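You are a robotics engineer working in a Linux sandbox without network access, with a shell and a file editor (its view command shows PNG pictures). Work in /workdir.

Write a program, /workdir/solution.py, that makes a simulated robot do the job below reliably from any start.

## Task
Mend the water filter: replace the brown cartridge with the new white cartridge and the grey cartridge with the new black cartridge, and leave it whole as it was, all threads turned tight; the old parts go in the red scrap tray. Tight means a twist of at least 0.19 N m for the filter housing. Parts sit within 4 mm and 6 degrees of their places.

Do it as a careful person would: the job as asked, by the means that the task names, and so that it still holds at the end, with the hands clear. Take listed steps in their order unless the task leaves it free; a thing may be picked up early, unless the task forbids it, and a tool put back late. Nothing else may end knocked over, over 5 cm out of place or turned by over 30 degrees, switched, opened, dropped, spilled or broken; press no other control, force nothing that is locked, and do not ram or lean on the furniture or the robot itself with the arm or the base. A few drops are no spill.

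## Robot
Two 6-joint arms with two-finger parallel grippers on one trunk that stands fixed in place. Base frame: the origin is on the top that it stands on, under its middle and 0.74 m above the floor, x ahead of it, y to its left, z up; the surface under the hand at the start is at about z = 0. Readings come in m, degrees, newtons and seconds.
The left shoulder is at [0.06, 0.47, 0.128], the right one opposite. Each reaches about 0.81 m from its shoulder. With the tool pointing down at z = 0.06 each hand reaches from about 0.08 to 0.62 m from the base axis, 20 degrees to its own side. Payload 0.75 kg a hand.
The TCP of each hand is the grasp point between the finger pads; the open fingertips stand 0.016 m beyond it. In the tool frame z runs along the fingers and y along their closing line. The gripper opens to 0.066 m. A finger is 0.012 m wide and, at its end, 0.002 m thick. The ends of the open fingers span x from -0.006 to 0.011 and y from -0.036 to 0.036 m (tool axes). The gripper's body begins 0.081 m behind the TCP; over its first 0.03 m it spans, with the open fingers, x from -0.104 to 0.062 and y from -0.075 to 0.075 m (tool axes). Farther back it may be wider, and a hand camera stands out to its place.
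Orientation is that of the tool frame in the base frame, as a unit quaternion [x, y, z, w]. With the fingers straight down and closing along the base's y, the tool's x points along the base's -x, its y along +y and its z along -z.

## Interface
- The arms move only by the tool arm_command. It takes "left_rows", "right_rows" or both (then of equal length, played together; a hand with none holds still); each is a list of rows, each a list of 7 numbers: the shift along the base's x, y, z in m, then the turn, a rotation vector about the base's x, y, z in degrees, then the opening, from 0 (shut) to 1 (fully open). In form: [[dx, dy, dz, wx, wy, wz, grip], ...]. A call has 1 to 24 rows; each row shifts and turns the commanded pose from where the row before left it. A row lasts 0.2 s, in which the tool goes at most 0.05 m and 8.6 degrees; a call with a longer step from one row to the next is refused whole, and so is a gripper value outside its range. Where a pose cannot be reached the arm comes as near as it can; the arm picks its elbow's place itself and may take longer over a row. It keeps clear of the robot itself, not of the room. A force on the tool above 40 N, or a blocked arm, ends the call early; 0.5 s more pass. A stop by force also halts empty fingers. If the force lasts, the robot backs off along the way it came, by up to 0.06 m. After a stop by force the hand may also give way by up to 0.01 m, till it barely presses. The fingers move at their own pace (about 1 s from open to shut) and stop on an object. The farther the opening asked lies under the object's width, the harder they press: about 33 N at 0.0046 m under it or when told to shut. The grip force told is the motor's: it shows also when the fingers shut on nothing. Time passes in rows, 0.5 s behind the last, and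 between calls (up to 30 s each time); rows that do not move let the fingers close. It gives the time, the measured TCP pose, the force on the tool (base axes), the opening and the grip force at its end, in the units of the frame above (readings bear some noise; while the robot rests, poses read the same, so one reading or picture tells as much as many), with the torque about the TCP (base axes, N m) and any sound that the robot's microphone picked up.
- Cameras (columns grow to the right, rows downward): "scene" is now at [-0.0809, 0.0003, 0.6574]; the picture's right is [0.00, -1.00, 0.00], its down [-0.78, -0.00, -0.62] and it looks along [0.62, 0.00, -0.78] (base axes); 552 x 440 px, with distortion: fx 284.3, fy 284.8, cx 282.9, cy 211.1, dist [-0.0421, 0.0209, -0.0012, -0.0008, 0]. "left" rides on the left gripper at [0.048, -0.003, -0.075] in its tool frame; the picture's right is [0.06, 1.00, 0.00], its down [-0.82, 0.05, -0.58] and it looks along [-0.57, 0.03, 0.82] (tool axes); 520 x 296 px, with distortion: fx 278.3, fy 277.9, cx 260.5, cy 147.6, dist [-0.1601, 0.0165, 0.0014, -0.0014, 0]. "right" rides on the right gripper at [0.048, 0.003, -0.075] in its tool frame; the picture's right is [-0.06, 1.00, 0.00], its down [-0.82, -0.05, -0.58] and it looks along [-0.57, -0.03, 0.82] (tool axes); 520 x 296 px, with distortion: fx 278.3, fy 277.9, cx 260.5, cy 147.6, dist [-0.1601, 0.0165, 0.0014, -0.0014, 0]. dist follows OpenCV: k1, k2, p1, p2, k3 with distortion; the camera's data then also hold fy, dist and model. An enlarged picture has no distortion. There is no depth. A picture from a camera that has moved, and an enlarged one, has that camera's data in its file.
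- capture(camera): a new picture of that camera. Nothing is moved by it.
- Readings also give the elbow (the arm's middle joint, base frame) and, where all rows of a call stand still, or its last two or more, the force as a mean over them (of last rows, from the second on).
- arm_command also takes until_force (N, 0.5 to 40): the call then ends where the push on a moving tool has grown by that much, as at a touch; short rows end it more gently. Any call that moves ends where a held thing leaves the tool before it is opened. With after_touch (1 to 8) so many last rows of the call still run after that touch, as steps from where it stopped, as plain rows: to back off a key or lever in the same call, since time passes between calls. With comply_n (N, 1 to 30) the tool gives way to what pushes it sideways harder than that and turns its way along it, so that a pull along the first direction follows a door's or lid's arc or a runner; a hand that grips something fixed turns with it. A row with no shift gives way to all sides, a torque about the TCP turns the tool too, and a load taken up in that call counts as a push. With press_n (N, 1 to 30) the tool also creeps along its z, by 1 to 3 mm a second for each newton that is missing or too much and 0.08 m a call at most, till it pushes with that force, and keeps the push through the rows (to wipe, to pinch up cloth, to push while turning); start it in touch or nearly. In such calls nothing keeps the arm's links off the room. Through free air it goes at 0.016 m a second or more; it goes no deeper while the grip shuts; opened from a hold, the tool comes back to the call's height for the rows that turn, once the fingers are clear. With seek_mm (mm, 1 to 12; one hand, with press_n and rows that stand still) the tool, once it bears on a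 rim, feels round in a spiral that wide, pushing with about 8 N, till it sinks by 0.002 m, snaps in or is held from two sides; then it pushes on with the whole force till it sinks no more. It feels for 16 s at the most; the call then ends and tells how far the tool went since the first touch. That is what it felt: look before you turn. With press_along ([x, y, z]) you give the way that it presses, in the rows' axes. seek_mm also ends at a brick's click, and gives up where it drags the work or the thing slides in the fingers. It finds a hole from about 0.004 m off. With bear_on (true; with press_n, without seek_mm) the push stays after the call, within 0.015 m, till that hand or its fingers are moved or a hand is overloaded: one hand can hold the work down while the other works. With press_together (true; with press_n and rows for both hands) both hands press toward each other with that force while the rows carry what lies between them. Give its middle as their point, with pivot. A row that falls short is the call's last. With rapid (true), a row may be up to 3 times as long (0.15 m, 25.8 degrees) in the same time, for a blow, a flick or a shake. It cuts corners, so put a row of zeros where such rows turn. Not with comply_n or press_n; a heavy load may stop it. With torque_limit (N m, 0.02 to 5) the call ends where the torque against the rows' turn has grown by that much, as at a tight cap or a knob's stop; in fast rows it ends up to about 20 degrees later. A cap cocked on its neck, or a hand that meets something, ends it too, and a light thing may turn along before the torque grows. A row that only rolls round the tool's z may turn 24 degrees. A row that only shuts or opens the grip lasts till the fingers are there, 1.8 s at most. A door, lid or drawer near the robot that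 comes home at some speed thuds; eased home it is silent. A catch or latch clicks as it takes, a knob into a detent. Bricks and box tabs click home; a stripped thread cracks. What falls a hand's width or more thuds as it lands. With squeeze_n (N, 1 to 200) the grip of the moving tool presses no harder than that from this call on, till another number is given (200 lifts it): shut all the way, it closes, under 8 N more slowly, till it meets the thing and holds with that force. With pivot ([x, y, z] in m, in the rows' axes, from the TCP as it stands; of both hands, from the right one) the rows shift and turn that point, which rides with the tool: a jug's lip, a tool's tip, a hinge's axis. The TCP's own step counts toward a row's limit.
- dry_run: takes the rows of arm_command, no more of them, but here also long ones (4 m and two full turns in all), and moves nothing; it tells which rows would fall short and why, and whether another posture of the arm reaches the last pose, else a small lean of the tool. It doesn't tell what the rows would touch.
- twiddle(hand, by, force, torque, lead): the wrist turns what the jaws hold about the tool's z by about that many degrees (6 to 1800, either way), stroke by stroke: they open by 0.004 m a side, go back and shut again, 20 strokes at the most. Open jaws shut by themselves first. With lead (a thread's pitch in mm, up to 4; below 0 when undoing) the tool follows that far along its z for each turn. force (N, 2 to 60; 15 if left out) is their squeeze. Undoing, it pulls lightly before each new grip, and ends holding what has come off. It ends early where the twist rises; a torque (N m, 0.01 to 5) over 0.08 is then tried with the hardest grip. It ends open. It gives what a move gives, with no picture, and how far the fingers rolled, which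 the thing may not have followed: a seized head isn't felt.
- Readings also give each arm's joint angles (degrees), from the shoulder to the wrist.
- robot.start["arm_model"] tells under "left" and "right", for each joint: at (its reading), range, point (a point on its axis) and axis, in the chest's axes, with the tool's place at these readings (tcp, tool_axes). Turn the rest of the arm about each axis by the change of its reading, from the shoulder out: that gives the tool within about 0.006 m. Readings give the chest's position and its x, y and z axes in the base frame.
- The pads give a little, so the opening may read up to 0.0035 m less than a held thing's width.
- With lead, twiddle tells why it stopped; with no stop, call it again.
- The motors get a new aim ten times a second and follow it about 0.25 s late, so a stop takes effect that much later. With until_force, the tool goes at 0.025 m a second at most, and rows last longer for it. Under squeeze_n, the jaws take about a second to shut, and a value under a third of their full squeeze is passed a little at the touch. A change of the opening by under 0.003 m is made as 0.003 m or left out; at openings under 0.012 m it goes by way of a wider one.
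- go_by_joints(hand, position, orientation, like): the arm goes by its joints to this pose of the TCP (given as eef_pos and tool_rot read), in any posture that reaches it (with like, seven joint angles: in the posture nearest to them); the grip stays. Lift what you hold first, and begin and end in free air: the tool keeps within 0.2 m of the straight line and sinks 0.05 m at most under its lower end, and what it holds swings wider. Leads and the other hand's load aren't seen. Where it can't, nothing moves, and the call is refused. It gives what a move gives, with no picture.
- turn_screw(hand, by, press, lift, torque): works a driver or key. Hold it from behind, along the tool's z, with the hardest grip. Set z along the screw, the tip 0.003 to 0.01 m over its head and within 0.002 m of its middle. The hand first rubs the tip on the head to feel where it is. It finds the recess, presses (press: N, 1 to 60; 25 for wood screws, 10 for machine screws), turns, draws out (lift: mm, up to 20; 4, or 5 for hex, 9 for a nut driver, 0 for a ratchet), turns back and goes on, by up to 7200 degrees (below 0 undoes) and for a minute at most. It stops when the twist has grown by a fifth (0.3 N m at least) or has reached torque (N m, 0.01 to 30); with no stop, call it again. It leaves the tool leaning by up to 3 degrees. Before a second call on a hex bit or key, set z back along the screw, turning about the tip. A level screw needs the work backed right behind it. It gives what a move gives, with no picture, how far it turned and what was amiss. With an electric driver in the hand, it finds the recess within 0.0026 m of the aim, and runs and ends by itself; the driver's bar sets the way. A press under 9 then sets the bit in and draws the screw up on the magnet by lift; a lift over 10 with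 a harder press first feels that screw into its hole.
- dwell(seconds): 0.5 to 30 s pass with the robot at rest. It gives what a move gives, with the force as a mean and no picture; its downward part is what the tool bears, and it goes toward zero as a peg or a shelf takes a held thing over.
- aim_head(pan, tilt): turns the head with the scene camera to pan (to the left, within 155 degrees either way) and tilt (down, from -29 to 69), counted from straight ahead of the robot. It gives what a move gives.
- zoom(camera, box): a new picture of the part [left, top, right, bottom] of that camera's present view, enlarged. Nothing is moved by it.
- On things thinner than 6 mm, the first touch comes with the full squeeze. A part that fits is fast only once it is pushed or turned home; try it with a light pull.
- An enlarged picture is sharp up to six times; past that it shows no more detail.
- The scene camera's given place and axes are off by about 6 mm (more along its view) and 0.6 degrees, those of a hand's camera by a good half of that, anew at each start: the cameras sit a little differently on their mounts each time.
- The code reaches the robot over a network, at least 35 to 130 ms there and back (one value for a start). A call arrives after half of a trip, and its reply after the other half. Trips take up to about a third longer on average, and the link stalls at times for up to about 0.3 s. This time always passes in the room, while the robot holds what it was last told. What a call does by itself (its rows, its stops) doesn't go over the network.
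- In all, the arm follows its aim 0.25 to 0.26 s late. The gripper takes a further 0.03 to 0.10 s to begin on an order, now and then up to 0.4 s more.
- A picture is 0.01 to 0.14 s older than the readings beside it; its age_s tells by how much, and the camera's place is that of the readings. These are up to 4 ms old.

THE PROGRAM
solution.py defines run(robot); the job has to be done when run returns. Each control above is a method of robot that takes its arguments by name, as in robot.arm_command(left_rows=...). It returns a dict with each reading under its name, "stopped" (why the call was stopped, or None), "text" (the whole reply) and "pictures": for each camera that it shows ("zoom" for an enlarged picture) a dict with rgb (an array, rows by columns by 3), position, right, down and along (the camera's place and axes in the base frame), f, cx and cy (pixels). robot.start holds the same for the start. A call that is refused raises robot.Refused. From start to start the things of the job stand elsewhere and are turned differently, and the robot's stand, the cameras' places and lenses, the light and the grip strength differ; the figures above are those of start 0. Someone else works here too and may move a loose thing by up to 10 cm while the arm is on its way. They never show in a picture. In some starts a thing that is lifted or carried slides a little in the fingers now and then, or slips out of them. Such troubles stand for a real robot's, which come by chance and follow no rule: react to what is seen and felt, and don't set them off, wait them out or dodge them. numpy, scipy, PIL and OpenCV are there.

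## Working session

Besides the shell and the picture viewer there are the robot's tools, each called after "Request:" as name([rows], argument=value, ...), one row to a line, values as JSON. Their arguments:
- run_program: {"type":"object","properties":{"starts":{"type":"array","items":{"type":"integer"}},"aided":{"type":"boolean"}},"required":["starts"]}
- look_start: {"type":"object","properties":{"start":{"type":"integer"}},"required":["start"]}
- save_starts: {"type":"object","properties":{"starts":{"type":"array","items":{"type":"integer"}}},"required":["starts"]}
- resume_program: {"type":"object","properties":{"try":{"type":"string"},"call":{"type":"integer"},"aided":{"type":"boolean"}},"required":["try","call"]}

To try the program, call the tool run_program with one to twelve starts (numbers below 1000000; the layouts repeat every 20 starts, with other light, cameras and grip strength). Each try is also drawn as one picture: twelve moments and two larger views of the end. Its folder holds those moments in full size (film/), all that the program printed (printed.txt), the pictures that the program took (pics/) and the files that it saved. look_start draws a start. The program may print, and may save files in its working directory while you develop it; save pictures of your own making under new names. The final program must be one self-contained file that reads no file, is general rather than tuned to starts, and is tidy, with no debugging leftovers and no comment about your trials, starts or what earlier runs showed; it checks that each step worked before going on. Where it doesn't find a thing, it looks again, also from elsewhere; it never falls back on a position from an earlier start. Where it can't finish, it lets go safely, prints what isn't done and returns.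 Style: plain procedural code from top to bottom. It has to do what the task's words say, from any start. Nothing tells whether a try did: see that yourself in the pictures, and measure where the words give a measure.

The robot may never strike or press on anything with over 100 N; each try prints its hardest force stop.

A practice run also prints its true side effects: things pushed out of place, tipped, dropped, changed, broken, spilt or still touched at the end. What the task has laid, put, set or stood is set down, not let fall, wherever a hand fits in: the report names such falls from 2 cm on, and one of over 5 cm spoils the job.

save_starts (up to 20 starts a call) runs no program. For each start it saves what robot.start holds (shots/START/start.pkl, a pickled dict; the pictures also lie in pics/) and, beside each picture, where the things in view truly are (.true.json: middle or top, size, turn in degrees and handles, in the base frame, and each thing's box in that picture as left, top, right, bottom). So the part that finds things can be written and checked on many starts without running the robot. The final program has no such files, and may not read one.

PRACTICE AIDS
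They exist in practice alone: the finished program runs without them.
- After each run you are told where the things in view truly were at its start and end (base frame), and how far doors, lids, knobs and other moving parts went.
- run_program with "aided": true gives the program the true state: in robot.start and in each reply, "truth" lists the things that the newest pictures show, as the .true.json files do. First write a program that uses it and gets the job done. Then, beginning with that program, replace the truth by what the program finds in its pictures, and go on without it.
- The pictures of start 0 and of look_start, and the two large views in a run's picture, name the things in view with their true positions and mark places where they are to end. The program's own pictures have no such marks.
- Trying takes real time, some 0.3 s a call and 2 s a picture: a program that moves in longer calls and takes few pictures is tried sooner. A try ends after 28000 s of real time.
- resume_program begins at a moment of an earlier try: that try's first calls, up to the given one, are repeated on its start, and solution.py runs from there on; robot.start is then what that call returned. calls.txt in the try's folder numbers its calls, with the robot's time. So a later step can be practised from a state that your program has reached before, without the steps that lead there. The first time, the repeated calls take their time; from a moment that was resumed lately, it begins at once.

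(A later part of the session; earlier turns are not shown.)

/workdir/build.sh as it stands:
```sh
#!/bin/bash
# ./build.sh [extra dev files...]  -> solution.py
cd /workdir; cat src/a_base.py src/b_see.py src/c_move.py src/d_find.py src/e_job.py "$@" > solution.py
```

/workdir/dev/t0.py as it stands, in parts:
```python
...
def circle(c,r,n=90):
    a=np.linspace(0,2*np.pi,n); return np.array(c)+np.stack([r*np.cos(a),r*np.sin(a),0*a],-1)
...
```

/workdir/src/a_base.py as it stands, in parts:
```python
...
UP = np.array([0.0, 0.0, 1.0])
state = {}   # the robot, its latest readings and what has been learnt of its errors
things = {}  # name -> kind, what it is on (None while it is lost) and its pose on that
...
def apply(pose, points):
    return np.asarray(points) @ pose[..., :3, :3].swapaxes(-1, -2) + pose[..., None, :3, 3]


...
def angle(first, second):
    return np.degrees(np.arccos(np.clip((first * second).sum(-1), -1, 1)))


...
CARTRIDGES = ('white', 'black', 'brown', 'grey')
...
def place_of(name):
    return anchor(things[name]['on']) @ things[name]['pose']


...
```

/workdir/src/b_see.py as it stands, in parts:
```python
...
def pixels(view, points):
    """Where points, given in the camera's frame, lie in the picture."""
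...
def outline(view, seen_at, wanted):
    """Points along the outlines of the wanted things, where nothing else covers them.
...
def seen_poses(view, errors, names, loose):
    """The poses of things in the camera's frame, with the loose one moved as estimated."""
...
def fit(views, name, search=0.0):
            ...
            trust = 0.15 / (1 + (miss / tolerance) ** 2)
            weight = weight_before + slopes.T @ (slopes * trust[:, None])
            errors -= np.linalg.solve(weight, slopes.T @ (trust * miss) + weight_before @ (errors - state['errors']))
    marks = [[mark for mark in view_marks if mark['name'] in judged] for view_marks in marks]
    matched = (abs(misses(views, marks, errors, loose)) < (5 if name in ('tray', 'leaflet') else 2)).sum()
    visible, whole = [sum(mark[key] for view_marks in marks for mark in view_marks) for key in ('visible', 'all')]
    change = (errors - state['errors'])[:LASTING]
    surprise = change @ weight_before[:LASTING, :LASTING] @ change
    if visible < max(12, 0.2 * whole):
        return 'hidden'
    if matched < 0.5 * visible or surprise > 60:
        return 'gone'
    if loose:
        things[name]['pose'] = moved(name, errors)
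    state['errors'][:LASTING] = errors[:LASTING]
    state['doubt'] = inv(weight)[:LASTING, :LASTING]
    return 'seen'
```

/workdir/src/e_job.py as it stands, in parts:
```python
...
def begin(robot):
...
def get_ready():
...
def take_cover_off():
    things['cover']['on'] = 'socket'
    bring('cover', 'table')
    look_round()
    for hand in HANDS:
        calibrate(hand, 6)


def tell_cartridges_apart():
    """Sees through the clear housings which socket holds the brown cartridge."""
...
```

```bash
cd /workdir && cat src/e_job.py
```

```text
# ------------------------------------------------------------------------ picking and placing

TILTS = range(0, 61, 5)


def grips(kind):
    """The tool frames, in a thing's own frame, with which it can be held, and their tilts."""
    return [(tilt, frame((0, 0, PINCH[kind])) @ spin(heading) @ leaning(tilt) @ frame((0, 0, -0.008)))
            for tilt in TILTS for heading in ((90, -90) if kind == 'cover' else (0,))]


def symmetries(kind):
    """The turns that leave a thing as it is."""
    turns = [np.eye(4)] if kind == 'cover' else [spin(heading) for heading in range(0, 360, 15)]
    if kind in CARTRIDGES:
        turns += [frame((0, 0, 0.12), (np.pi, 0, 0)) @ turn for turn in turns]
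    return np.array(turns)


def lift_height(kind, on):
    """How far a thing has to rise to be free of its seat."""
    if on == 'table':
        return 0.05
    return {'cover': 0.06, 'housing': 0.112}.get(kind, 0.04)


def best_pose(hand, name, grip, poses, on, costs=0.0):
    """Of these poses of a thing, and their turns, the one at which this grip suits the hand best."""
    kind = things[name]['kind']
    turns = symmetries(kind)
    costs = np.repeat(np.zeros(len(poses)) + costs, len(turns))
    poses = (np.array(poses).reshape(-1, 1, 4, 4) @ turns).reshape(-1, 4, 4)
    stages = np.array([raised(poses @ grip, lift_height(kind, on) * share) for share in (0, 0.5, 1)])
    costs = costs + strain(hand, stages).max(0) + 30 * (poses @ grip)[:, 2, 1] ** 2
    order = np.argsort(costs)[:min(np.isfinite(costs).sum(), 60)]
    if not len(order):
        return np.inf, None
    gap = room(hand, stages[:, order].reshape(-1, 4, 4), open_for(kind), skip=[name]).reshape(3, -1).min(0)
    costs = costs[order] + crowding(gap)
    return costs.min(), poses[order[costs.argmin()]]


def open_for(kind):
    return min(WIDTH[kind] + 0.02, 0.066)


def free_spots(name):
    """Poses on bare, visible table for a thing to stand at, and how cramped each is."""
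    view, cell = state['bare view'], 0.005
    cells = grid(*[np.arange(low, high, cell) for low, high in TABLE], [0])
    shape = (len(np.arange(*TABLE[0], cell)), -1)
    tones = tone(colours(view, pixels(view, apply(inv(eye(view)), cells)).reshape(*shape, 2)))
    wood = np.nanmedian(tones[(norm(cells - (0.3, 0, 0), axis=1) < 0.35).reshape(shape)], 0)
    bare = norm((tones - wood) * (1, 0.7, 0.3), axis=-1) < 0.2
    bare = cv2.medianBlur(np.pad(bare, 1).astype(np.uint8), 3)
    margin = cv2.distanceTransform(bare, cv2.DIST_L2, 3)[1:-1, 1:-1] * cell
    kind = things[name]['kind']
    poses = np.array([frame((x, y, 0)) @ spin(heading) for x, y, heading in
                      grid(np.arange(0.1, 0.57, 0.03), np.arange(-0.6, 0.61, 0.03),
                           range(0, 360, 30) if kind == 'cover' else [0])])
    feet = apply(poses, SKIN[kind][SKIN[kind][:, 2] < 0.003] + 0.02 * UP)
    index = np.clip(((feet[..., :2] - np.array(TABLE)[:, 0]) / cell).astype(int), 0, np.array(margin.shape) - 1)
    free = margin[index[..., 0], index[..., 1]].min(1)
    poses, feet, free = poses[free > 0.02], feet[free > 0.02], free[free > 0.02]
    gap = gaps(feet.reshape(-1, 3), [name]).reshape(feet.shape[:2]).min(1)
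    costs = (np.maximum(0.05 - free, 0) / 0.03) ** 2 + (np.maximum(0.09 - gap, 0) / 0.03) ** 2
    return poses[gap > 0.035], costs[gap > 0.035]


def destinations(name, where):
    """The poses that will do for a thing, their costs, and what it is then on."""
    if where == 'tray':
        poses = np.array([place_of('tray') @ frame((x, y, TRAY_FLOOR)) for x, y in
                          grid(np.linspace(-0.036, 0.036, 5), np.linspace(-0.05, 0.05, 5))])
        gap = gaps(poses[:, :3, 3] + 0.03 * UP, [name])
        return poses[gap > 0.035], np.zeros((gap > 0.035).sum()), 'table'
    if where == 'table':
        poses, costs = free_spots(name)
        in_the_middle = np.maximum(0.3 - abs(poses[:, 1, 3]), 0) / 0.1
        return poses, costs + in_the_middle + 2 * norm(poses[:, :2, 3] - place_of(name)[:2, 3], axis=1), 'table'
    return [anchor('filter') @ state['seat'][name]], np.zeros(1), 'socket'


def plan(name, where):
    """Chooses the hand and the grip. Where no grip will do at both ends, also gives the grip
    with which the thing is to be taken on from the table."""
    kind, on = things[name]['kind'], things[name]['on']
    poses, costs, then_on = destinations(name, where)
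    options = []
    for hand in HANDS:
        for tilt, grip in grips(kind):
            picking, pose = best_pose(hand, name, grip, [place_of(name)], on)
            placing = best_pose(hand, name, grip, poses, then_on, costs)[0]
            options.append({'hand': hand, 'grip': grip, 'pose': pose, 'picking': picking + (tilt / 30) ** 2,
                            'placing': placing + (tilt / 30) ** 2})
    direct = min(options, key=lambda option: option['picking'] + option['placing'])
    first, second = [min(options, key=lambda option: option[key]) for key in ('picking', 'placing')]
    if not np.isfinite(first['picking'] + second['placing']):
        raise Trouble(f'no hand can move the {name}')
    if direct['picking'] + direct['placing'] < first['picking'] + second['placing'] + 7:
        return direct, None
    return first, second


def approach(hand, name, grip):
    """Brings the open fingers round a thing, looking at it again on the way."""
    set_fingers(hand, open_for(things[name]['kind']))
    for back in (0.07, 0.035, 0.0):
        aim = place_of(name)
        if back == 0.07:
            hover = [aim @ grip @ frame((0, 0, -far)) for far in (0.07, 0.05, 0.035)]
            travel(hand, min(hover, key=lambda tool: strain(hand, tool) > 2.5))
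        else:
            settle(hand, aim @ grip @ frame((0, 0, -back)), 0.002, step=0.012)
        if fit([take(hand)], name, 0.02) == 'gone' or norm(difference(aim, place_of(name))[0]) > 0.012 + back / 5:
            raise Trouble(f'the {name} is not where it was')
        things[name]['pose'] = things[name]['pose'] @ turn_back(aim, place_of(name), things[name]['kind'])
    if norm(difference(anchor(hand), place_of(name) @ grip)[0]) > 0.0015:
        settle(hand, place_of(name) @ grip)


def turn_back(before, after, kind):
    """Undoes any turn of a round thing about its own axis, which no picture can tell."""
    turn = inv(after) @ before
    return np.eye(4) if kind == 'cover' else spin(np.degrees(np.arctan2(turn[1, 0], turn[0, 0])))


def grasp(hand, name):
    set_fingers(hand, 0)
    if abs(state['reply'][hand + '_opening'] - WIDTH[things[name]['kind']]) > 0.004:
        raise Trouble(f'the {hand} hand has no hold of the {name}')


def inspect(hand, name, closely=True):
    """Measures how a held thing sits in the fingers."""
    if abs(state['reply'][hand + '_opening'] - WIDTH[things[name]['kind']]) > 0.008:
        raise Trouble(f'the {name} has slipped')
    views = [take(hand)]
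    if closely:
        views.append(enlarge('scene', apply(place_of(name), [(0, 0, 0.04)])[0], 0.15))
    return fit(views, name, 0.012) == 'seen'


def pick(hand, name, pose, grip):
    kind, on = things[name]['kind'], things[name]['on']
    note(name, on, pose)
    approach(hand, name, grip)
    grasp(hand, name)
    start = anchor(hand)
    note(name, hand, place_of(name))
    if kind == 'housing' and on == 'socket':
        start = about(place_of(name)[:3, 3], UP * 0.25) @ start
        move(hand, [raised(start, 0.004)])
    for _ in range(4):
        move(hand, [raised(anchor(hand), 0.012)], step=0.004)
        if anchor(hand)[2, 3] > start[2, 3] + 0.014:
            break
    for share in (0.5, 1):
        settle(hand, raised(start, lift_height(kind, on) * share), 0.003, step=0.01)
    inspect(hand, name, closely=False)


def release(hand, name, on):
    """Lets go of a thing that bears on something, and draws the hand back."""
    place = place_of(name)
    send(hand, [(0.003 * UP, np.zeros(3))])
    set_fingers(hand, open_for(things[name]['kind']))
    note(name, on, place)
    back_off(hand)


def back_off(hand):
    ways = [anchor(hand) @ frame((0, 0, -0.05)), raised(anchor(hand), 0.05), anchor(hand) @ frame((0, 0, -0.03))]
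    settle(hand, min(ways, key=lambda tool: not np.isfinite(strain(hand, tool))), 0.006, step=0.012)


def carry(hand, name, where, onward=None):
    """Carries a held thing to above a place that is free, and gives that place."""
    for _ in range(4):
        poses, costs, on = destinations(name, 'table' if onward else where)
        if onward:
            poses, costs = free_spots(name)
            tools = poses[:, None] @ symmetries(things[name]['kind']) @ onward['grip']
            costs = costs + strain(onward['hand'], raised(tools, 0.05)).min(1)
        cost, goal = best_pose(hand, name, inv(things[name]['pose']), poses, on, costs)
        if not np.isfinite(cost):
            raise Trouble(f'the {hand} hand cannot reach a place for the {name}')
        travel(hand, raised(goal, lift_height(things[name]['kind'], on)) @ inv(things[name]['pose']), 0.003)
        if on != 'table' or not survey():
            return goal, on
    raise Trouble(f'the place for the {name} keeps changing')


def bring_down(hand, name, goal, height):
    """Takes a held thing straight down to some height over its goal."""
    while True:
        tool = goal @ inv(things[name]['pose'])
        left = anchor(hand)[2, 3] - tool[2, 3] - height
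        if left < 0.03:
            return settle(hand, raised(tool, height), step=0.008)
        settle(hand, raised(tool, height + left - 0.025), 0.002, step=0.008)


def set_down(hand, name, goal):
    inspect(hand, name)
    bring_down(hand, name, goal, 0.02)
    left = lower(hand, goal @ inv(things[name]['pose']))
    if left > 0.01:
        raise Trouble(f'something is under the {name}')
    release(hand, name, 'table')
    things[name]['pose'] = frame(things[name]['pose'][:3, 3] * (1, 1, 0) + goal[2, 3] * UP) @ frame(-goal[:3, 3]) @ goal


def seat(hand, name, goal):
    """Puts a held part in its seat on the filter, feeling for the way in where it has to."""
    kind = things[name]['kind']
    near = {'cover': 0.028, 'housing': 0.02}.get(kind, 0.036)
    for _ in range(4):
        inspect(hand, name)
        settle(hand, raised(goal, lift_height(kind, 'socket')) @ inv(things[name]['pose']))
        bring_down(hand, name, goal, near)
        inspect(hand, name)
        left = lower(hand, goal @ inv(things[name]['pose']))
        heard = state['reply']['text']
        if kind not in CARTRIDGES or left > 0.004:
            send(hand, [(np.zeros(3), np.zeros(3))] * 2, expected=['sank', 'felt', 'gave up', 'snap'],
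                 press_n={'cover': 20, 'housing': 8}.get(kind, 5), seek_mm=6, press_along=[0, 0, -1])
            heard += state['reply']['text']
        inspect(hand, name)
        shift, turn = difference(goal, place_of(name))
        if ('heard: snap' in heard) if kind == 'cover' else (shift[2] < 0.002 + 0.003 * (kind in CARTRIDGES)):
            release(hand, name, 'socket')
            return note(name, 'socket', goal)
        settle(hand, raised(anchor(hand), near), 0.003, step=0.006)
    raise Trouble(f'the {name} does not go into its seat')


def is_at(name, where):
    if where == 'tray':
        middle = apply(inv(place_of('tray')) @ place_of(name), [(0, 0, 0.06)])[0]
        return things[name]['on'] == 'table' and (abs(middle[:2]) < (0.07, 0.085)).all()
    if where == 'table':
        return things[name]['on'] == 'table'
    return things[name]['on'] in ('socket', 'filter')


def bring(name, where):
    """Brings a thing to the table, the tray or its seat, by way of the table if no hand reaches both."""
    for _ in range(4):
        survey()
        state['bare view'] = state['views']['scene']
        for needed in [name] + ['tray'] * (where == 'tray'):
            locate(needed)
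        if is_at(name, where):
            return
        option, onward = plan(name, where)
        hand = option['hand']
        pick(hand, name, option['pose'], option['grip'])
        goal, on = carry(hand, name, where, onward)
        (set_down if on == 'table' else seat)(hand, name, goal)
        go_home(hand)
    raise Trouble(f'the {name} does not stay where it is put')


# ------------------------------------------------------------------------------------ threads

def plan_strokes(name):
    """The hand, the grip and the sweep (degrees) that suit turning a housing on its neck."""
    foot, best = frame(place_of(name)[:3, 3] * (1, 1, 0) + HOUSING_LOOSE * UP), (np.inf,)
    for hand in HANDS:
        for tilt, grip in grips('housing')[:7]:
            for middle, sweep in grid(range(-120, 121, 15), (120, 90, 60)):
                tools = np.array([foot @ spin(middle + sweep * share) @ grip for share in np.linspace(-0.5, 0.5, 7)])
                cost = strain(hand, tools).max() + (tilt / 15) ** 2 + 3 * 120 / sweep
                if cost < best[0]:
                    cost += crowding(room(hand, raised(tools, -0.009), 0.058, skip=[name]).min() + 0.01)
                    best = min(best, (cost, hand, spin(middle) @ grip, sweep), key=lambda option: option[0])
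    if not np.isfinite(best[0]):
        raise Trouble(f'no hand can turn the {name}')
    return best[1:]


def thread_height(name):
    """Measures how high a housing sits on its neck."""
    things[name]['on'] = 'socket'
    if fit([enlarge('scene', place_of(name)[:3, 3] + 0.04 * UP, 0.12)], name, 0.008) == 'gone':
        raise Trouble(f'the {name} is not on its neck')
    return things[name]['pose'][2, 3]


def on_neck(name, height):
    things[name].update(on='socket', pose=frame(things[name]['neck'] + np.clip(height, HOUSING_TIGHT, HOUSING_LOOSE) * UP))
    return frame(place_of(name)[:3, 3])


def stroke(hand, name, grip, sweep, **options):
    """Takes hold of a housing's knob and turns it by sweep degrees, following the thread."""
    height = things[name]['pose'][2, 3]
    headings = np.linspace(-sweep / 2, sweep / 2, 9)
    foot = on_neck(name, height)
    now = np.degrees(difference(foot @ grip, anchor(hand))[1][2])
    move(hand, [foot @ spin(heading) @ grip for heading in np.linspace(now, headings[0], int(abs(now - headings[0]) / 16) + 2)[1:]], turn_step=8.3)
    settle(hand, foot @ spin(headings[0]) @ grip)
    grasp(hand, name)
    poses = [on_neck(name, height + (heading - headings[0]) / 360 * THREAD_PITCH) @ spin(heading) @ grip
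             for heading in headings[1:]]
    return move(hand, poses, **options)


def unscrew(name):
    hand, grip, sweep = plan_strokes(name)
    on_neck(name, thread_height(name))
    approach(hand, name, inv(place_of(name)) @ frame(place_of(name)[:3, 3]) @ spin(-sweep / 2) @ grip)
    height = thread_height(name)
    for _ in range(4):
        on_neck(name, height)
        for _ in range(int((HOUSING_LOOSE - height) / THREAD_PITCH * 360 / sweep + 90 / sweep + 1)):
            stroke(hand, name, grip, sweep, turn_step=8)
            set_fingers(hand, 0.058)
        height = thread_height(name)
        if height > HOUSING_LOOSE - 0.0012:
            on_neck(name, HOUSING_LOOSE)
            back_off(hand)
            return go_home(hand)
    raise Trouble(f'the {name} does not come loose')


def tighten(name):
    hand, grip, sweep = plan_strokes(name)
    on_neck(name, thread_height(name))
    approach(hand, name, inv(place_of(name)) @ frame(place_of(name)[:3, 3]) @ spin(sweep / 2) @ grip)
    on_neck(name, thread_height(name))
    for _ in range(int(2000 / sweep)):
        nearly_home = things[name]['pose'][2, 3] < HOUSING_TIGHT + 0.0025
        stopped = stroke(hand, name, grip, -sweep, turn_step=2.6 if nearly_home else 8,
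                         torque_limit=0.3, expected=['torque'])
        for _ in range(8 if stopped else 0):
            if state['reply'][hand + '_ft_torque'][2] > TIGHTENING:
                break
            move(hand, [about(place_of(name)[:3, 3], -np.radians(1.5) * UP) @ anchor(hand)])
        twist = state['reply'][hand + '_ft_torque'][2]
        set_fingers(hand, 0.058)
        if twist > TIGHTENING:
            if thread_height(name) > HOUSING_TIGHT + 0.0015:
                raise Trouble(f'the {name} jams before it is home')
            on_neck(name, HOUSING_TIGHT)
            things[name]['on'] = 'filter'
            back_off(hand)
            return go_home(hand)
    raise Trouble(f'the {name} does not get tight')


TIGHTENING = 0.45


# ------------------------------------------------------------------------------------ the job

def begin(robot):
    start = robot.start
    state.clear()
    things.clear()
    state.update(robot=robot, reply=start, views={}, errors=np.zeros(MOVE.stop), doubt=np.diag(FIRST_DOUBT ** 2),
                 grip=dict.fromkeys(HANDS, 1.0), seat={'cover': frame((0, 0, COVER_SEAT))})
    state['shoulder'] = {hand: np.add(start['chest position'], start['arm_model'][hand]['point'][1]) for hand in HANDS}
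    state['camera'] = {hand: inv(reading(hand)) @ as_view(hand, start['pictures'][hand])['told'] for hand in HANDS}
    for kind in ('filter', 'cover', 'tray', 'leaflet', 'robot'):
        things[kind] = {'kind': kind, 'on': 'table' if kind == 'robot' else None, 'pose': np.eye(4)}
    for kind in CARTRIDGES:
        things[kind + ' cartridge'] = {'kind': kind, 'on': None, 'pose': np.eye(4)}
    things['cover']['pose'] = state['seat']['cover']
    for side, y in zip(HANDS, SOCKETS):
        things[side + ' housing'] = {'kind': 'housing', 'on': None, 'pose': frame((0, y, HOUSING_TIGHT)),
                                     'neck': np.array([0, y, 0])}
        state['seat'][side + ' housing'] = frame((0, y, HOUSING_LOOSE))


def get_ready():
    for hand in HANDS:
        go_home(hand)
    ask('aim_head', pan=0, tilt=54)
    find_filter()
    for hand in HANDS:
        find_fingers(hand)
    look_round()
    calibrate('left' if anchor('filter')[1, 3] > 0 else 'right', 6)


def look_round():
    view = take('scene')
    for name in ('tray', 'leaflet', 'black cartridge', 'white cartridge'):
        if not things[name]['on']:
            search(view, name)


def take_cover_off():
    things['cover']['on'] = 'socket'
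    bring('cover', 'table')
    look_round()
    for hand in HANDS:
        calibrate(hand, 6)


def tell_cartridges_apart():
    """Sees through the clear housings which socket holds the brown cartridge."""
    view = enlarge('scene', anchor('filter')[:3, 3] + 0.11 * UP, 0.15)
    redness = []
    for y in SOCKETS:
        points = apply(inv(eye(view)) @ anchor('filter'), grid([-0.02], y + np.linspace(-0.008, 0.008, 5), np.linspace(0.085, 0.11, 5)))
        redness.append(np.median(tone(colours(view, pixels(view, points)[None]))[0] @ (1, -1, 0)))
    for (old, new), y in zip((('brown', 'white'), ('grey', 'black')), SOCKETS[::1 if redness[0] > redness[1] else -1]):
        things[old + ' cartridge'].update(on='socket', pose=frame((0, y, CARTRIDGE_SEAT)))
        state['seat'][new + ' cartridge'] = frame((0, y, CARTRIDGE_SEAT))


def run(robot):
    begin(robot)
    get_ready()
    take_cover_off()
    tell_cartridges_apart()
    for side in HANDS:
        unscrew(side + ' housing')
        bring(side + ' housing', 'table')
    for old, new in (('brown', 'white'), ('grey', 'black')):
        bring(old + ' cartridge', 'tray')
        bring(new + ' cartridge', 'seat')
    for side in HANDS:
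        bring(side + ' housing', 'seat')
        tighten(side + ' housing')
    bring('cover', 'seat')
```

View /workdir/start0/pics/000_scene.png

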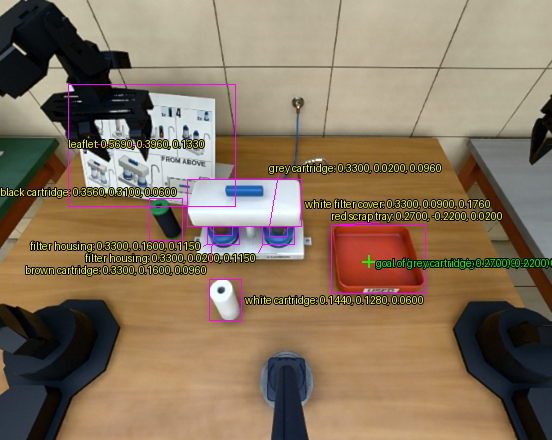

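```bash
cd /workdir && ls runs | tail -30 && ls shots/0 shots/0/pics && cat shots/0/pics/*scene*.true.json | head -c 3000; cat last.sh; cat mont.py; cat dev/lib0.py | head -80
```

```text
002_start1
003_start1
004_start0
005_start0
006_start0
007_start0
008_start0
009_start0
010_start0
011_start0
012_start0
012_start12
012_start18
012_start19
012_start5
012_start8
013_start0
014_start0
015_start0
016_start0
017_start0
shots/0:
pics
start.pkl

shots/0/pics:
000_left.json
000_left.png
000_left.true.json
000_right.json
000_right.png
000_right.true.json
000_scene.json
000_scene.png
000_scene.true.json
{"time_s": 0.0, "things": [{"name": "white cartridge", "centre": [0.144, 0.128, 0.06], "size": [0.046, 0.044, 0.12], "yaw": 6.0, "tilt": 0, "foot_top_z": [0.0, 0.12], "box": [209, 279, 241, 320]}, {"name": "black cartridge", "centre": [0.356, 0.31, 0.06], "size": [0.046, 0.044, 0.12], "yaw": 30.0, "tilt": 0, "foot_top_z": [0.0, 0.12], "box": [149, 198, 182, 240]}, {"name": "filter housing", "centre": [0.33, 0.16, 0.115], "size": [0.079, 0.079, 0.134], "yaw": -90.0, "tilt": 0, "foot_top_z": [0.048, 0.182], "box": [207, 226, 239, 244]}, {"name": "filter housing", "centre": [0.33, 0.02, 0.115], "size": [0.079, 0.079, 0.134], "yaw": -90.0, "tilt": 0, "foot_top_z": [0.048, 0.182], "box": [262, 226, 294, 244]}, {"name": "white filter cover", "centre": [0.33, 0.09, 0.176], "size": [0.238, 0.098, 0.072], "yaw": -90.0, "tilt": 0, "foot_top_z": [0.14, 0.212], "box": [187, 179, 301, 226]}, {"name": "brown cartridge", "centre": [0.33, 0.16, 0.096], "size": [0.046, 0.044, 0.12], "yaw": -90.0, "tilt": 0, "foot_top_z": [0.036, 0.156], "box": [213, 226, 232, 235]}, {"name": "grey cartridge", "centre": [0.33, 0.02, 0.096], "size": [0.046, 0.044, 0.12], "yaw": -90.0, "tilt": 0, "foot_top_z": [0.036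, 0.156], "box": [269, 226, 287, 236]}, {"name": "red scrap tray", "top": [0.27, -0.22, 0.004], "size": [0.194, 0.164], "yaw": -90.0}, {"name": "leaflet", "centre": [0.569, 0.396, 0.133], "size": [0.42, 0.193, 0.265], "yaw": -100.0, "tilt": 0, "foot_top_z": [0.0, 0.265], "box": [68, 84, 235, 206]}, {"name": "red scrap tray", "centre": [0.27, -0.22, 0.02], "size": [0.2, 0.17, 0.04], "yaw": -90.0, "tilt": 0, "foot_top_z": [0.0, 0.04], "box": [331, 225, 425, 293]}]}#!/bin/bash
cd /workdir; d=$(ls -d runs/* | tail -1); echo $d; python3 mont.py pics/z.png ${1:-3} $(ls $d/pics/*.png | grep -v 000_ | grep -v _scene | head -${2:-12})
import sys
from PIL import Image, ImageDraw
# usage: mont.py out cols files...
out=sys.argv[1]; cols=int(sys.argv[2]); fs=sys.argv[3:]
ims=[Image.open(f).convert('RGB') for f in fs]
w=max(i.width for i in ims); h=max(i.height for i in ims)
rows=(len(ims)+cols-1)//cols
M=Image.new('RGB',(w*cols,h*rows))
d=ImageDraw.Draw(M)
for k,im in enumerate(ims):
    M.paste(im,((k%cols)*w,(k//cols)*h)); d.text(((k%cols)*w+2,(k//cols)*h+2),fs[k].split('/')[-1],fill=(255,255,0))
M.save(out)
import numpy as np, time, pickle, json
from scipy.spatial.transform import Rotation as Rot
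np.set_printoptions(precision=4,suppress=True,linewidth=200)
S={}
def begin(robot):
    S['robot']=robot; S['r']=robot.start; S['grip']={'left':1.0,'right':1.0}
    for h in ('left','right'):
        if robot.start[h+'_finger_force']>3: S['grip'][h]=0.0
        else: S['grip'][h]=min(1,robot.start[h+'_opening']/0.066)
    S['n']=0
def call(name,**k):
    r=getattr(S['robot'],name)(**k); S['n']+=1
    if 'left_eef_pos' in r: S['r']=r
    if 'truth' in r: S['truth']=r['truth']
    return r
def pose(h):
    r=S['r']; return np.array(r[h+'_eef_pos']),Rot.from_quat(r[h+'_tool_rot']).as_matrix()
def toolR(az,tilt=0):
    return Rot.from_euler('ZY',[az,-tilt],degrees=True).as_matrix()@np.diag([-1.,1,-1])
def radial(h,p):
    return np.degrees(np.arctan2(p[1]-(0.47 if h=='left' else -0.47),p[0]-0.06))
def show(h,tag=''):
    r=S['r']; p,R=pose(h)
    extra=[l for l in r['text'].split('\n') if not l.startswith(('clock','left_','right_','chest','head','left joints','right joints'))]
    print(S['n'],tag,r['clock'],p,'z',R[:,2].round(3),'F',r[h+'_wrist_force'],'T',r[h+'_ft_torque'],'op',r[h+'_opening'],r[h+'_finger_force'],r['stopped'],extra)
def shift(h,d,w=(0,0,0),n=None,step=0.03,astep=6,**k):
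    d=np.array(d,float); w=np.array(w,float)
    if n is None: n=max(1,int(np.ceil(max(np.linalg.norm(d)/step,np.linalg.norm(w)/astep))))
    row=list(d/n)+list(w/n)+[S['grip'][h]]
    while n>0:
        m=min(n,24); n-=m
        r=call('arm_command',**{h+'_rows':[row]*m},**k)
        if r['stopped']: break
    return r
def goto(h,p,R=None,fix=1,**k):
    for i in range(1+fix):
        p0,R0=pose(h)
        if R is None: R=R0
        d=np.array(p)-p0; w=Rot.from_matrix(R@R0.T).as_rotvec(degrees=True)
        if i and np.linalg.norm(d)<0.001 and np.linalg.norm(w)<0.5: break
        r=shift(h,d,w,**k)
        if r['stopped']: print('STOP',r['stopped']); break
    return r
def grip(h,g,**k):
    S['grip'][h]=g
    return call('arm_command',**{h+'_rows':[[0,0,0,0,0,0,g]]},**k)
LOG=[]
def snap(cam,tag=''):
    r=call('capture',camera=cam); LOG.append((tag,cam,r['pictures'][cam],S['r'],r.get('truth'))); return r['pictures'][cam]
def proj(pic,P):
    P=np.asarray(P,float)-pic['position']
    x=P@pic['right']/(P@pic['along']); y=P@pic['down']/(P@pic['along'])
    if 'dist' in pic:
        k1,k2,p1,p2,k3=pic['dist']; r2=x*x+y*y; g=1+k1*r2+k2*r2*r2
        x,y=x*g+2*p1*x*y+p2*(r2+2*x*x),y*g+p1*(r2+2*y*y)+2*p2*x*y
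    return np.stack([pic['cx']+pic['f']*x,pic['cy']+pic.get('fy',pic['f'])*y],-1)
def zoom(cam,ref,P,half,tag=''):
    u,v=proj(ref,P); hw=half*ref['f']/((np.array(P)-ref['position'])@ref['along'])
    H,W=ref['rgb'].shape[:2]; hh=hw*H/W
    u=np.clip(u,hw,W-hw); v=np.clip(v,hh,H-hh)
    r=call('zoom',camera=cam,box=[float(u-hw),float(v-hh),float(u+hw),float(v+hh)])
    LOG.append((tag,cam+'zoom',r['pictures']['zoom'],S['r'],r.get('truth'))); return r['pictures']['zoom']
def truth(*names,skip=('[0.33, 0.02, 0.115]',)):
    for t in S.get('truth',[]):
        if any(n in t['name'] for n in names) and 'centre' in t and str(t['centre']) not in skip: print('     T',t['name'],t['centre'],t['yaw'],t['tilt'])
def save(): pickle.dump(LOG,open('log.pkl','wb'))
def sh(h): return np.array([0.06,0.47 if h=='left' else -0.47,0.128])
def reach(h,p,R): return np.linalg.norm(np.array(p)-0.2*R[:,2]-sh(h))
def T(name):
    return [np.array(t['centre']) for t in S['truth'] if name in t['name'] and 'centre' in t]
def home(h):
    p,R=pose(h); s=1 if h=='left' else -1
    goto(h,[0.28,0.5*s,0.33],toolR(0),fix=0,step=0.04)
```

```bash
cd /workdir && cat > dev/tail.py <<'EOF'


# ======================================================================== DEV TAIL (not final)
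import time as _time, traceback as _tb, pickle as _pk, os as _os, base64 as _b64, zlib as _zl
np.set_printoptions(precision=4, suppress=True, linewidth=220)
D = {'n': 0, 'depth': 0, 'truth': [], 'k': 0, 'log': None, 'views': []}
TRUE_NAME = {'cover': 'white filter cover', 'housing': 'filter housing', 'tray': 'red scrap tray', 'leaflet': 'leaflet', **{c: c + ' cartridge' for c in CARTRIDGES}}
HALF = {'cover': 0.036, 'housing': 0.067, 'tray': 0.02, 'leaflet': 0.133, **dict.fromkeys(CARTRIDGES, 0.06)}
def L(*a):
    if D['log'] is None: D['log'] = open('log.txt', 'w')
    print('  ' * D['depth'] + ' '.join(str(x) for x in a), file=D['log'], flush=True)
def _err(name):
    th = things.get(name)
    if not th or not th['on'] or th['kind'] not in TRUE_NAME: return ''
    P = place_of(name); c = apply(P, [(0, 0, HALF[th['kind']])])[0]
    ts = [t for t in D['truth'] if t['name'] == TRUE_NAME[th['kind']] and 'centre' in t]
    s = 'c=%s tilt=%.1f' % (c.round(4), angle(P[:3, 2], UP))
    if th['kind'] in ('cover', 'tray', 'leaflet'): s += ' yaw=%.1f' % np.degrees(np.arctan2(P[1, 0], P[0, 0]))
    if ts:
        t = min(ts, key=lambda t: norm(c - t['centre']))
        s += ' ERR=%s ttilt=%s tyaw=%s' % (((c - t['centre']) * 1000).round(1), t['tilt'], t['yaw'])
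    return s
_ask = ask
def ask(control, **k):
    r = _ask(control, **k); D['n'] += 1
    if 'truth' in r: D['truth'] = r['truth']
    if 'left_eef_pos' in r:
        h = 'left' if 'left_rows' in k or k.get('hand') == 'left' else 'right'
        rows = np.array(k.get(h + '_rows', np.zeros((1, 7))))
        extra = [l for l in r['text'].split('\n') if not l.startswith(('clock', 'left_', 'right_', 'chest', 'head', 'left joints', 'right joints')) and l.strip()]
        L('#%d' % D['n'], control[:5], h[0], 't=%.1f' % r['clock'], 'n=%d' % len(rows), 'd', (rows[:, :3].sum(0) * 1000).round(1), rows[:, 3:6].sum(0).round(1), 'p', np.array(r[h + '_eef_pos']),
          'F', r[h + '_wrist_force'], 'T', r[h + '_ft_torque'], 'o', r[h + '_opening'], {a: b for a, b in k.items() if 'rows' not in a} or '', r['stopped'] or '', str(extra)[:300] if extra else '')
    return r
def overlay(view, names, errors=None, loose=None):
    errors = state['errors'] if errors is None else errors
    im = cv2.resize(view['rgb'].astype(np.uint8), None, fx=2, fy=2, interpolation=cv2.INTER_LINEAR)
    poses = seen_poses(view, errors, [n for n in things if things[n]['on']], loose)
    for n, colour, pts, nr in outline(view, poses, [n for n in things if things[n]['on']]):
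        for u, v in pixels(view, pts):
            cv2.circle(im, (int(round((2 * u + 0.5) * 8)), int(round((2 * v + 0.5) * 8))), 8, (255, 0, 255) if n in names else (255, 255, 0), -1, cv2.LINE_AA, 3)
    return im
_fit = fit
def fit(views, name, *a, **k):
    t0 = _time.process_time(); D['k'] += 1
    snap = {'views': [dict(v, rgb=v['rgb'].astype(np.uint8)) for v in views], 'name': name, 'args': (a, k), 'things': {n: dict(t) for n, t in things.items()},
            'errors': state['errors'].copy(), 'doubt': state['doubt'].copy(), 'truth': D['truth'], 'reply': {q: state['reply'][q] for q in state['reply'] if q not in ('pictures', 'text')}, 'shoulder': state['shoulder']}
    r = _fit(views, name, *a, **k)
    L('FIT%03d' % D['k'], name, things[name]['on'], [v['camera'] + ('' if any(v['dist']) else 'Z') for v in views], '->', r, state.get('last fit', ''), _err(name if name != 'filter' else 'left housing'), 'cpu %.1f' % (_time.process_time() - t0))
    if D.get('keep', True):
        for v in snap['views']: v['rgb'] = cv2.imencode('.png', v['rgb'])[1]
        _pk.dump(snap, open('fit%03d.pkl' % D['k'], 'wb'))
    return r
def checkpoint():
    keep = {k: v for k, v in state.items() if k not in ('robot', 'reply', 'views', 'bare view')}
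    _pk.dump((keep, things), open('ck%04d.pkl' % D['n'], 'wb'))
def _wrap(fname, ck=False):
    f = globals()[fname]
    def g(*a, **k):
        if ck: checkpoint()
        t0 = _time.process_time()
        L('>', fname, *[x for x in a if isinstance(x, (str, int, float))], '(call %d)' % D['n']); D['depth'] += 1
        try:
            r = f(*a, **k)
        except Trouble as e:
            D['depth'] -= 1; L('!', fname, 'TROUBLE', e); raise
        D['depth'] -= 1
        show = r
        if fname == 'plan': show = [o and {q: (round(float(w), 2) if np.isscalar(w) and not isinstance(w, str) else w) for q, w in o.items() if np.isscalar(w)} for o in r]
        L('<', fname, 'cpu %.1f' % (_time.process_time() - t0), str(show)[:200].replace('\n', ' ') if isinstance(show, (str, float, bool, list)) else '', *[_err(x) for x in a if isinstance(x, str) and x in things])
        return r
    globals()[fname] = g
for _n in 'find_filter find_fingers calibrate search survey locate plan approach pick carry set_down seat release go_home travel lower plan_strokes thread_height stroke inspect grasp recover'.split():
    if _n in globals(): _wrap(_n)
for _n in 'bring unscrew tighten take_cover_off'.split():
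    if _n in globals(): _wrap(_n, True)
_run = run
def run(robot):
    D['truth'] = robot.start.get('truth', [])
    try:
        _run(robot)
    except Exception as e:
        L(_tb.format_exc()); print('FAILED', repr(e)[:200], [f.name for f in _tb.extract_tb(e.__traceback__) if f.name not in ('g', 'run')])
    print('calls', D['n'], 'clock', state['reply']['clock'], 'cpu %.0f' % _time.process_time())
EOF
python3 - <<'EOF'
import pickle
s=pickle.load(open('/workdir/shots/0/start.pkl','rb'))
print(s.keys()); print(s['arm_model']['left'].keys() if isinstance(s['arm_model']['left'],dict) else s['arm_model']['left']); print(s['arm_model']['left'])
print(s['pictures']['scene'].keys()); print(s['text'][:1500])
EOF
ls runs/017_start0 | head -20; head -20 runs/017_start0/calls.txt
```

```text
dict_keys(['stopped', 'text', 'clock', 'left_eef_pos', 'left_tool_rot', 'left_wrist_force', 'left_ft_torque', 'left_opening', 'left_finger_force', 'left_joint angles', 'left_elbow', 'right_eef_pos', 'right_tool_rot', 'right_wrist_force', 'right_ft_torque', 'right_opening', 'right_finger_force', 'right_joint angles', 'right_elbow', 'chest position', 'chest axes', 'head pan, tilt', 'pictures', 'arm_model'])
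dict_keys(['at', 'range', 'point', 'axis', 'slides', 'tcp', 'tool_axes'])
{'at': [36.86, -6.49, 0.0, 77.99, -0.01, 109.04, 36.77], 'range': [[-175.0, 175.0], [-104.0, 70.0], [0.0, 0.0], [2.0, 178.0], [-175.0, 175.0], [-105.0, 126.0], [-175.0, 175.0]], 'point': [[0.06, 0.47, -0.048], [0.06, 0.47, 0.0], [0.06, 0.47, 0.0], [0.0802, 0.4548, 0.3048], [0.232, 0.3411, 0.3683], [0.3078, 0.2842, 0.4], [0.3071, 0.2848, 0.2953]], 'axis': [[0.0, 0.0, -1.0], [0.5999, 0.8001, 0.0], [0.0, 0.0, 0.0], [0.5999, 0.8001, 0.0], [-0.7587, 0.5689, -0.3173], [0.5998, 0.8001, 0.0002], [0.0073, -0.0058, 1.0]], 'slides': [False, False, False, False, False, False, False], 'tcp': [0.3064, 0.2853, 0.2003], 'tool_axes': [[-1.0, 0.0007, 0.0065], [0.0008, 1.0, 0.0058], [-0.0065, 0.0058, -1.0]]}
dict_keys(['position', 'right', 'down', 'along', 'f', 'cx', 'cy', 'fy', 'dist', 'model', 'age_s', 'rgb'])
clock: 0.0
left_eef_pos: [0.3063, 0.2852, 0.3285]
left_tool_rot: [0.0, 1.0, 0.003, -0.003]
left_wrist_force: [0.0, 0.5, 0.5]
left_ft_torque: [0.02, 0.01, 0.0]
left_opening: 0.066
left_finger_force: 0.0
left_joint angles: [36.9, -6.5, 0.0, 78.0, 0.0, 109.0, 36.8]
left_elbow: [0.08, 0.455, 0.4332]
right_eef_pos: [0.3004, -0.4702, 0.3262]
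right_tool_rot: [-0.002, 1.0, -0.001, -0.003]
right_wrist_force: [0.0, 0.2, 0.5]
right_ft_torque: [0.01, 0.05, 0.02]
right_opening: 0.066
right_finger_force: 0.0
right_joint angles: [0.1, -19.3, 0.0, 90.8, -0.1, 108.9, -0.2]
right_elbow: [0.017, -0.4701, 0.431]
chest position: [-0.0001, -0.0002, 0.1278]
chest axes: [[1.0, 0.0, 0.0], [0.0, 1.0, 0.0], [0.0, 0.0, 1.0]]
head pan, tilt: [0.2, 51.6]
calls.txt
film
film.png
pics
printed.txt
solution.py
1 0.1 s capture
2 3.8 s arm_command
3 4.8 s arm_command
4 4.8 s capture
5 4.9 s zoom
6 6.3 s arm_command
7 7.1 s arm_command
8 7.1 s capture
9 7.2 s zoom
10 8.5 s arm_command
11 9.3 s arm_command
12 9.3 s capture
13 9.4 s zoom
14 10.2 s arm_command
15 10.9 s arm_command
16 10.9 s capture
17 11.0 s zoom
18 12.0 s arm_command
19 12.7 s arm_command
20 12.8 s capture
```

```bash
cd /workdir && python3 - <<'EOF'
import re
p='src/b_see.py'; s=open(p).read()
s=s.replace("""    if visible < max(12, 0.2 * whole):
        return 'hidden'""","""    state['last fit'] = 'm/v/w %d/%d/%d sur %.0f' % (matched, visible, whole, surprise)  # DEV
    if visible < max(12, 0.2 * whole):
        return 'hidden'""")
open(p,'w').write(s)
EOF
cat > dev/stop1.py <<'EOF'
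def _run(robot):
    begin(robot)
    get_ready()
    L(state['errors'][:33])
    take_cover_off()
    L(state['errors'][:33])
    tell_cartridges_apart()
    L({n: _err(n) for n in things})
EOF
./build.sh dev/tail.py dev/stop1.py && python3 -c "import solution"
```

```text
(no output)
```

Request:
run_program(starts=[0,1,5,3], aided=true)

```text
start 0: the program ran to its end; ended at 7 s after 7 calls; force stops 0; side effects: none; picture: runs/018_start0/film.png
truly, at the start (base frame, m): white cartridge middle [0.144, 0.128, 0.06], turned 6.0 degrees; black cartridge middle [0.356, 0.31, 0.06], turned 30.0 degrees; filter housing middle [0.33, 0.16, 0.115], turned -90.0 degrees; filter housing middle [0.33, 0.02, 0.115], turned -90.0 degrees; white filter cover middle [0.33, 0.09, 0.176], turned -90.0 degrees; brown cartridge middle [0.33, 0.16, 0.096], turned -90.0 degrees; grey cartridge middle [0.33, 0.02, 0.096], turned -90.0 degrees; red scrap tray top [0.27, -0.22, 0.004], turned -90.0 degrees; leaflet middle [0.569, 0.396, 0.133], turned -100.0 degrees; red scrap tray middle [0.27, -0.22, 0.02], turned -90.0 degrees
truly, at the end (base frame, m): white cartridge middle [0.144, 0.128, 0.06], turned 6.0 degrees; black cartridge middle [0.356, 0.31, 0.06], turned 30.0 degrees; filter housing middle [0.33, 0.16, 0.115], turned -90.0 degrees; filter housing middle [0.33, 0.02, 0.115], turned -90.0 degrees; white filter cover middle [0.33, 0.09, 0.176], turned -90.0 degrees; brown cartridge middle [0.33, 0.16, 0.096], turned -90.0 degrees; grey cartridge middle [0.33, 0.02, 0.096], turned -90.0 degrees; red scrap tray top [0.27, -0.22, 0.004], turned -90.0 degrees; leaflet middle [0.569, 0.396, 0.133], turned -100.0 degrees; red scrap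 tray middle [0.27, -0.22, 0.02], turned -90.0 degrees
FAILED Trouble('the filter is not to be found') ['_run', 'get_ready', 'find_filter']
calls 7 clock 3.2 cpu 4

start 1: the program ran to its end; ended at 7 s after 8 calls; force stops 0; side effects: none; picture: runs/018_start1/film.png
truly, at the start (base frame, m): white cartridge middle [0.392, 0.1, 0.06], turned 75.0 degrees; black cartridge middle [0.238, 0.075, 0.06], turned 151.0 degrees; filter housing middle [0.38, -0.04, 0.115], turned -90.0 degrees; filter housing middle [0.38, -0.18, 0.115], turned -90.0 degrees; white filter cover middle [0.38, -0.11, 0.176], turned -90.0 degrees; brown cartridge middle [0.38, -0.04, 0.096], turned -90.0 degrees; grey cartridge middle [0.38, -0.18, 0.096], turned -90.0 degrees; red scrap tray top [0.32, -0.42, 0.004], turned -90.0 degrees; red scrap tray middle [0.32, -0.42, 0.02], turned -90.0 degrees
truly, at the end (base frame, m): white cartridge middle [0.392, 0.1, 0.06], turned 75.0 degrees; black cartridge middle [0.238, 0.075, 0.06], turned 151.0 degrees; filter housing middle [0.38, -0.04, 0.115], turned -90.0 degrees; filter housing middle [0.38, -0.18, 0.115], turned -90.0 degrees; white filter cover middle [0.38, -0.11, 0.176], turned -90.0 degrees; brown cartridge middle [0.38, -0.04, 0.096], turned -90.0 degrees; grey cartridge middle [0.38, -0.18, 0.096], turned -90.0 degrees; red scrap tray top [0.32, -0.42, 0.004], turned -90.0 degrees; red scrap tray middle [0.32, -0.42, 0.02], turned -90.0 degrees
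FAILED Trouble('the filter is not to be found') ['_run', 'get_ready', 'find_filter']
calls 8 clock 3.8 cpu 4

start 5: the program ran to its end; ended at 11 s after 9 calls; force stops 0; side effects: none; picture: runs/018_start5/film.png
truly, at the start (base frame, m): white cartridge middle [0.422, 0.033, 0.06], turned -120.0 degrees; black cartridge middle [0.281, 0.277, 0.06], turned -124.0 degrees; filter housing middle [0.33, 0.06, 0.115], turned -90.0 degrees; filter housing middle [0.33, -0.08, 0.115], turned -90.0 degrees; white filter cover middle [0.33, -0.01, 0.176], turned -90.0 degrees; brown cartridge middle [0.33, 0.06, 0.096], turned -90.0 degrees; grey cartridge middle [0.33, -0.08, 0.096], turned -90.0 degrees; red scrap tray top [0.27, -0.32, 0.004], turned -90.0 degrees; red scrap tray middle [0.27, -0.32, 0.02], turned -90.0 degrees
truly, at the end (base frame, m): white cartridge middle [0.422, 0.033, 0.06], turned -120.0 degrees; black cartridge middle [0.281, 0.277, 0.06], turned -124.0 degrees; filter housing middle [0.33, 0.06, 0.115], turned -90.0 degrees; filter housing middle [0.33, -0.08, 0.115], turned -90.0 degrees; white filter cover middle [0.33, -0.01, 0.176], turned -90.0 degrees; brown cartridge middle [0.33, 0.06, 0.096], turned -90.0 degrees; grey cartridge middle [0.33, -0.08, 0.096], turned -90.0 degrees; red scrap tray top [0.27, -0.32, 0.004], turned -90.0 degrees; red scrap tray middle [0.27, -0.32, 0.02], turned -90.0 degrees; leaflet middle [0.619, 0.335, 0.133], turned -97.0 degrees
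FAILED Trouble('the filter is not to be found') ['_run', 'get_ready', 'find_filter']
calls 9 clock 7.5 cpu 4

start 3: the program ran to its end; ended at 8 s after 7 calls; force stops 0; side effects: none; picture: runs/018_start3/film.png
truly, at the start (base frame, m): white cartridge middle [0.266, 0.282, 0.06], turned 170.0 degrees; black cartridge middle [0.388, 0.268, 0.06], turned 130.0 degrees; filter housing middle [0.33, 0.11, 0.115], turned -90.0 degrees; filter housing middle [0.33, -0.03, 0.115], turned -90.0 degrees; white filter cover middle [0.33, 0.04, 0.176], turned -90.0 degrees; brown cartridge middle [0.33, 0.11, 0.096], turned -90.0 degrees; grey cartridge middle [0.33, -0.03, 0.096], turned -90.0 degrees; red scrap tray top [0.27, -0.27, 0.004], turned -90.0 degrees; red scrap tray middle [0.27, -0.27, 0.02], turned -90.0 degrees; leaflet middle [0.607, 0.309, 0.133], turned -77.0 degrees
truly, at the end (base frame, m): white cartridge middle [0.266, 0.282, 0.06], turned 170.0 degrees; black cartridge middle [0.388, 0.268, 0.06], turned 130.0 degrees; filter housing middle [0.33, 0.11, 0.115], turned -90.0 degrees; filter housing middle [0.33, -0.03, 0.115], turned -90.0 degrees; white filter cover middle [0.33, 0.04, 0.176], turned -90.0 degrees; brown cartridge middle [0.33, 0.11, 0.096], turned -90.0 degrees; grey cartridge middle [0.33, -0.03, 0.096], turned -90.0 degrees; red scrap tray top [0.27, -0.27, 0.004], turned -90.0 degrees; red scrap tray middle [0.27, -0.27, 0.02], turned -90.0 degrees; leaflet middle [0.607, 0.309, 0.133], turned -77.0 degrees
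FAILED Trouble('the filter is not to be found') ['_run', 'get_ready', 'find_filter']
calls 7 clock 4.0 cpu 4
```

```bash
cd /workdir && cat runs/018_start0/log.txt | cut -c1-260; ls runs/018_start0 runs/018_start0/pics
```

```text
> go_home left (call 0)
  > travel left 0.02 (call 0)
    #1 arm_c l t=2.2 n=8 d [-26.3 214.8   1.5] [-0.3 -0.3 -0. ] p [0.2854 0.4979 0.3298] F [5.8, 0.1, 4.2] T [0.05, -0.09, 0.01] o 0.066   
  < travel cpu 0.0 
< go_home cpu 0.0 
> go_home right (call 1)
< go_home cpu 0.0 
#2 aim_h r t=3.2 n=1 d [0. 0. 0.] [0. 0. 0.] p [ 0.3003 -0.4702  0.3262] F [0.5, -0.3, -0.3] T [0.01, -0.16, 0.0] o 0.066 {'pan': 0, 'tilt': 54}  
> find_filter (call 2)
  FIT001 filter filter ['sceneZ'] -> hidden m/v/w 0/0/0 sur 0 c=[0.333 0.151 0.115] tilt=0.0 ERR=[ 3. -9.  0.] ttilt=0 tyaw=-90.0 cpu 0.1
  FIT002 filter filter ['sceneZ'] -> hidden m/v/w 0/0/0 sur 0 c=[0.255 0.151 0.115] tilt=0.0 ERR=[-75.  -9.   0.] ttilt=0 tyaw=-90.0 cpu 0.1
  FIT003 filter filter ['sceneZ'] -> hidden m/v/w 0/0/0 sur 0 c=[0.333 0.193 0.115] tilt=0.0 ERR=[ 3. 33.  0.] ttilt=0 tyaw=-90.0 cpu 0.1
  FIT004 filter filter ['sceneZ'] -> hidden m/v/w 0/0/0 sur 0 c=[0.3317 0.1146 0.115 ] tilt=0.0 ERR=[  1.7 -45.4   0. ] ttilt=0 tyaw=-90.0 cpu 0.1
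! find_filter TROUBLE the filter is not to be found
Traceback (most recent call last):
  File "solution.py", line 1360, in run
    _run(robot)
    ~~~~^^^^^^^
  File "solution.py", line 1366, in _run
    get_ready()
    ~~~~~~~~~^^
  File "solution.py", line 1232, in get_ready
    find_filter()
    ~~~~~~~~~~~^^
  File "solution.py", line 1343, in g
    r = f(*a, **k)
  File "solution.py", line 830, in find_filter
    raise Trouble('the filter is not to be found')
<run_path>.Trouble: the filter is not to be found

runs/018_start0:
calls.txt
film
film.png
fit001.pkl
fit002.pkl
fit003.pkl
fit004.pkl
log.txt
pics
printed.txt
solution.py

runs/018_start0/pics:
000_left.json
000_left.png
000_right.json
000_right.png
000_scene.json
000_scene.png
003_scene.json
003_scene.png
004_zoom.json
004_zoom.png
005_zoom.json
005_zoom.png
006_zoom.json
006_zoom.png
007_zoom.json
007_zoom.png
```

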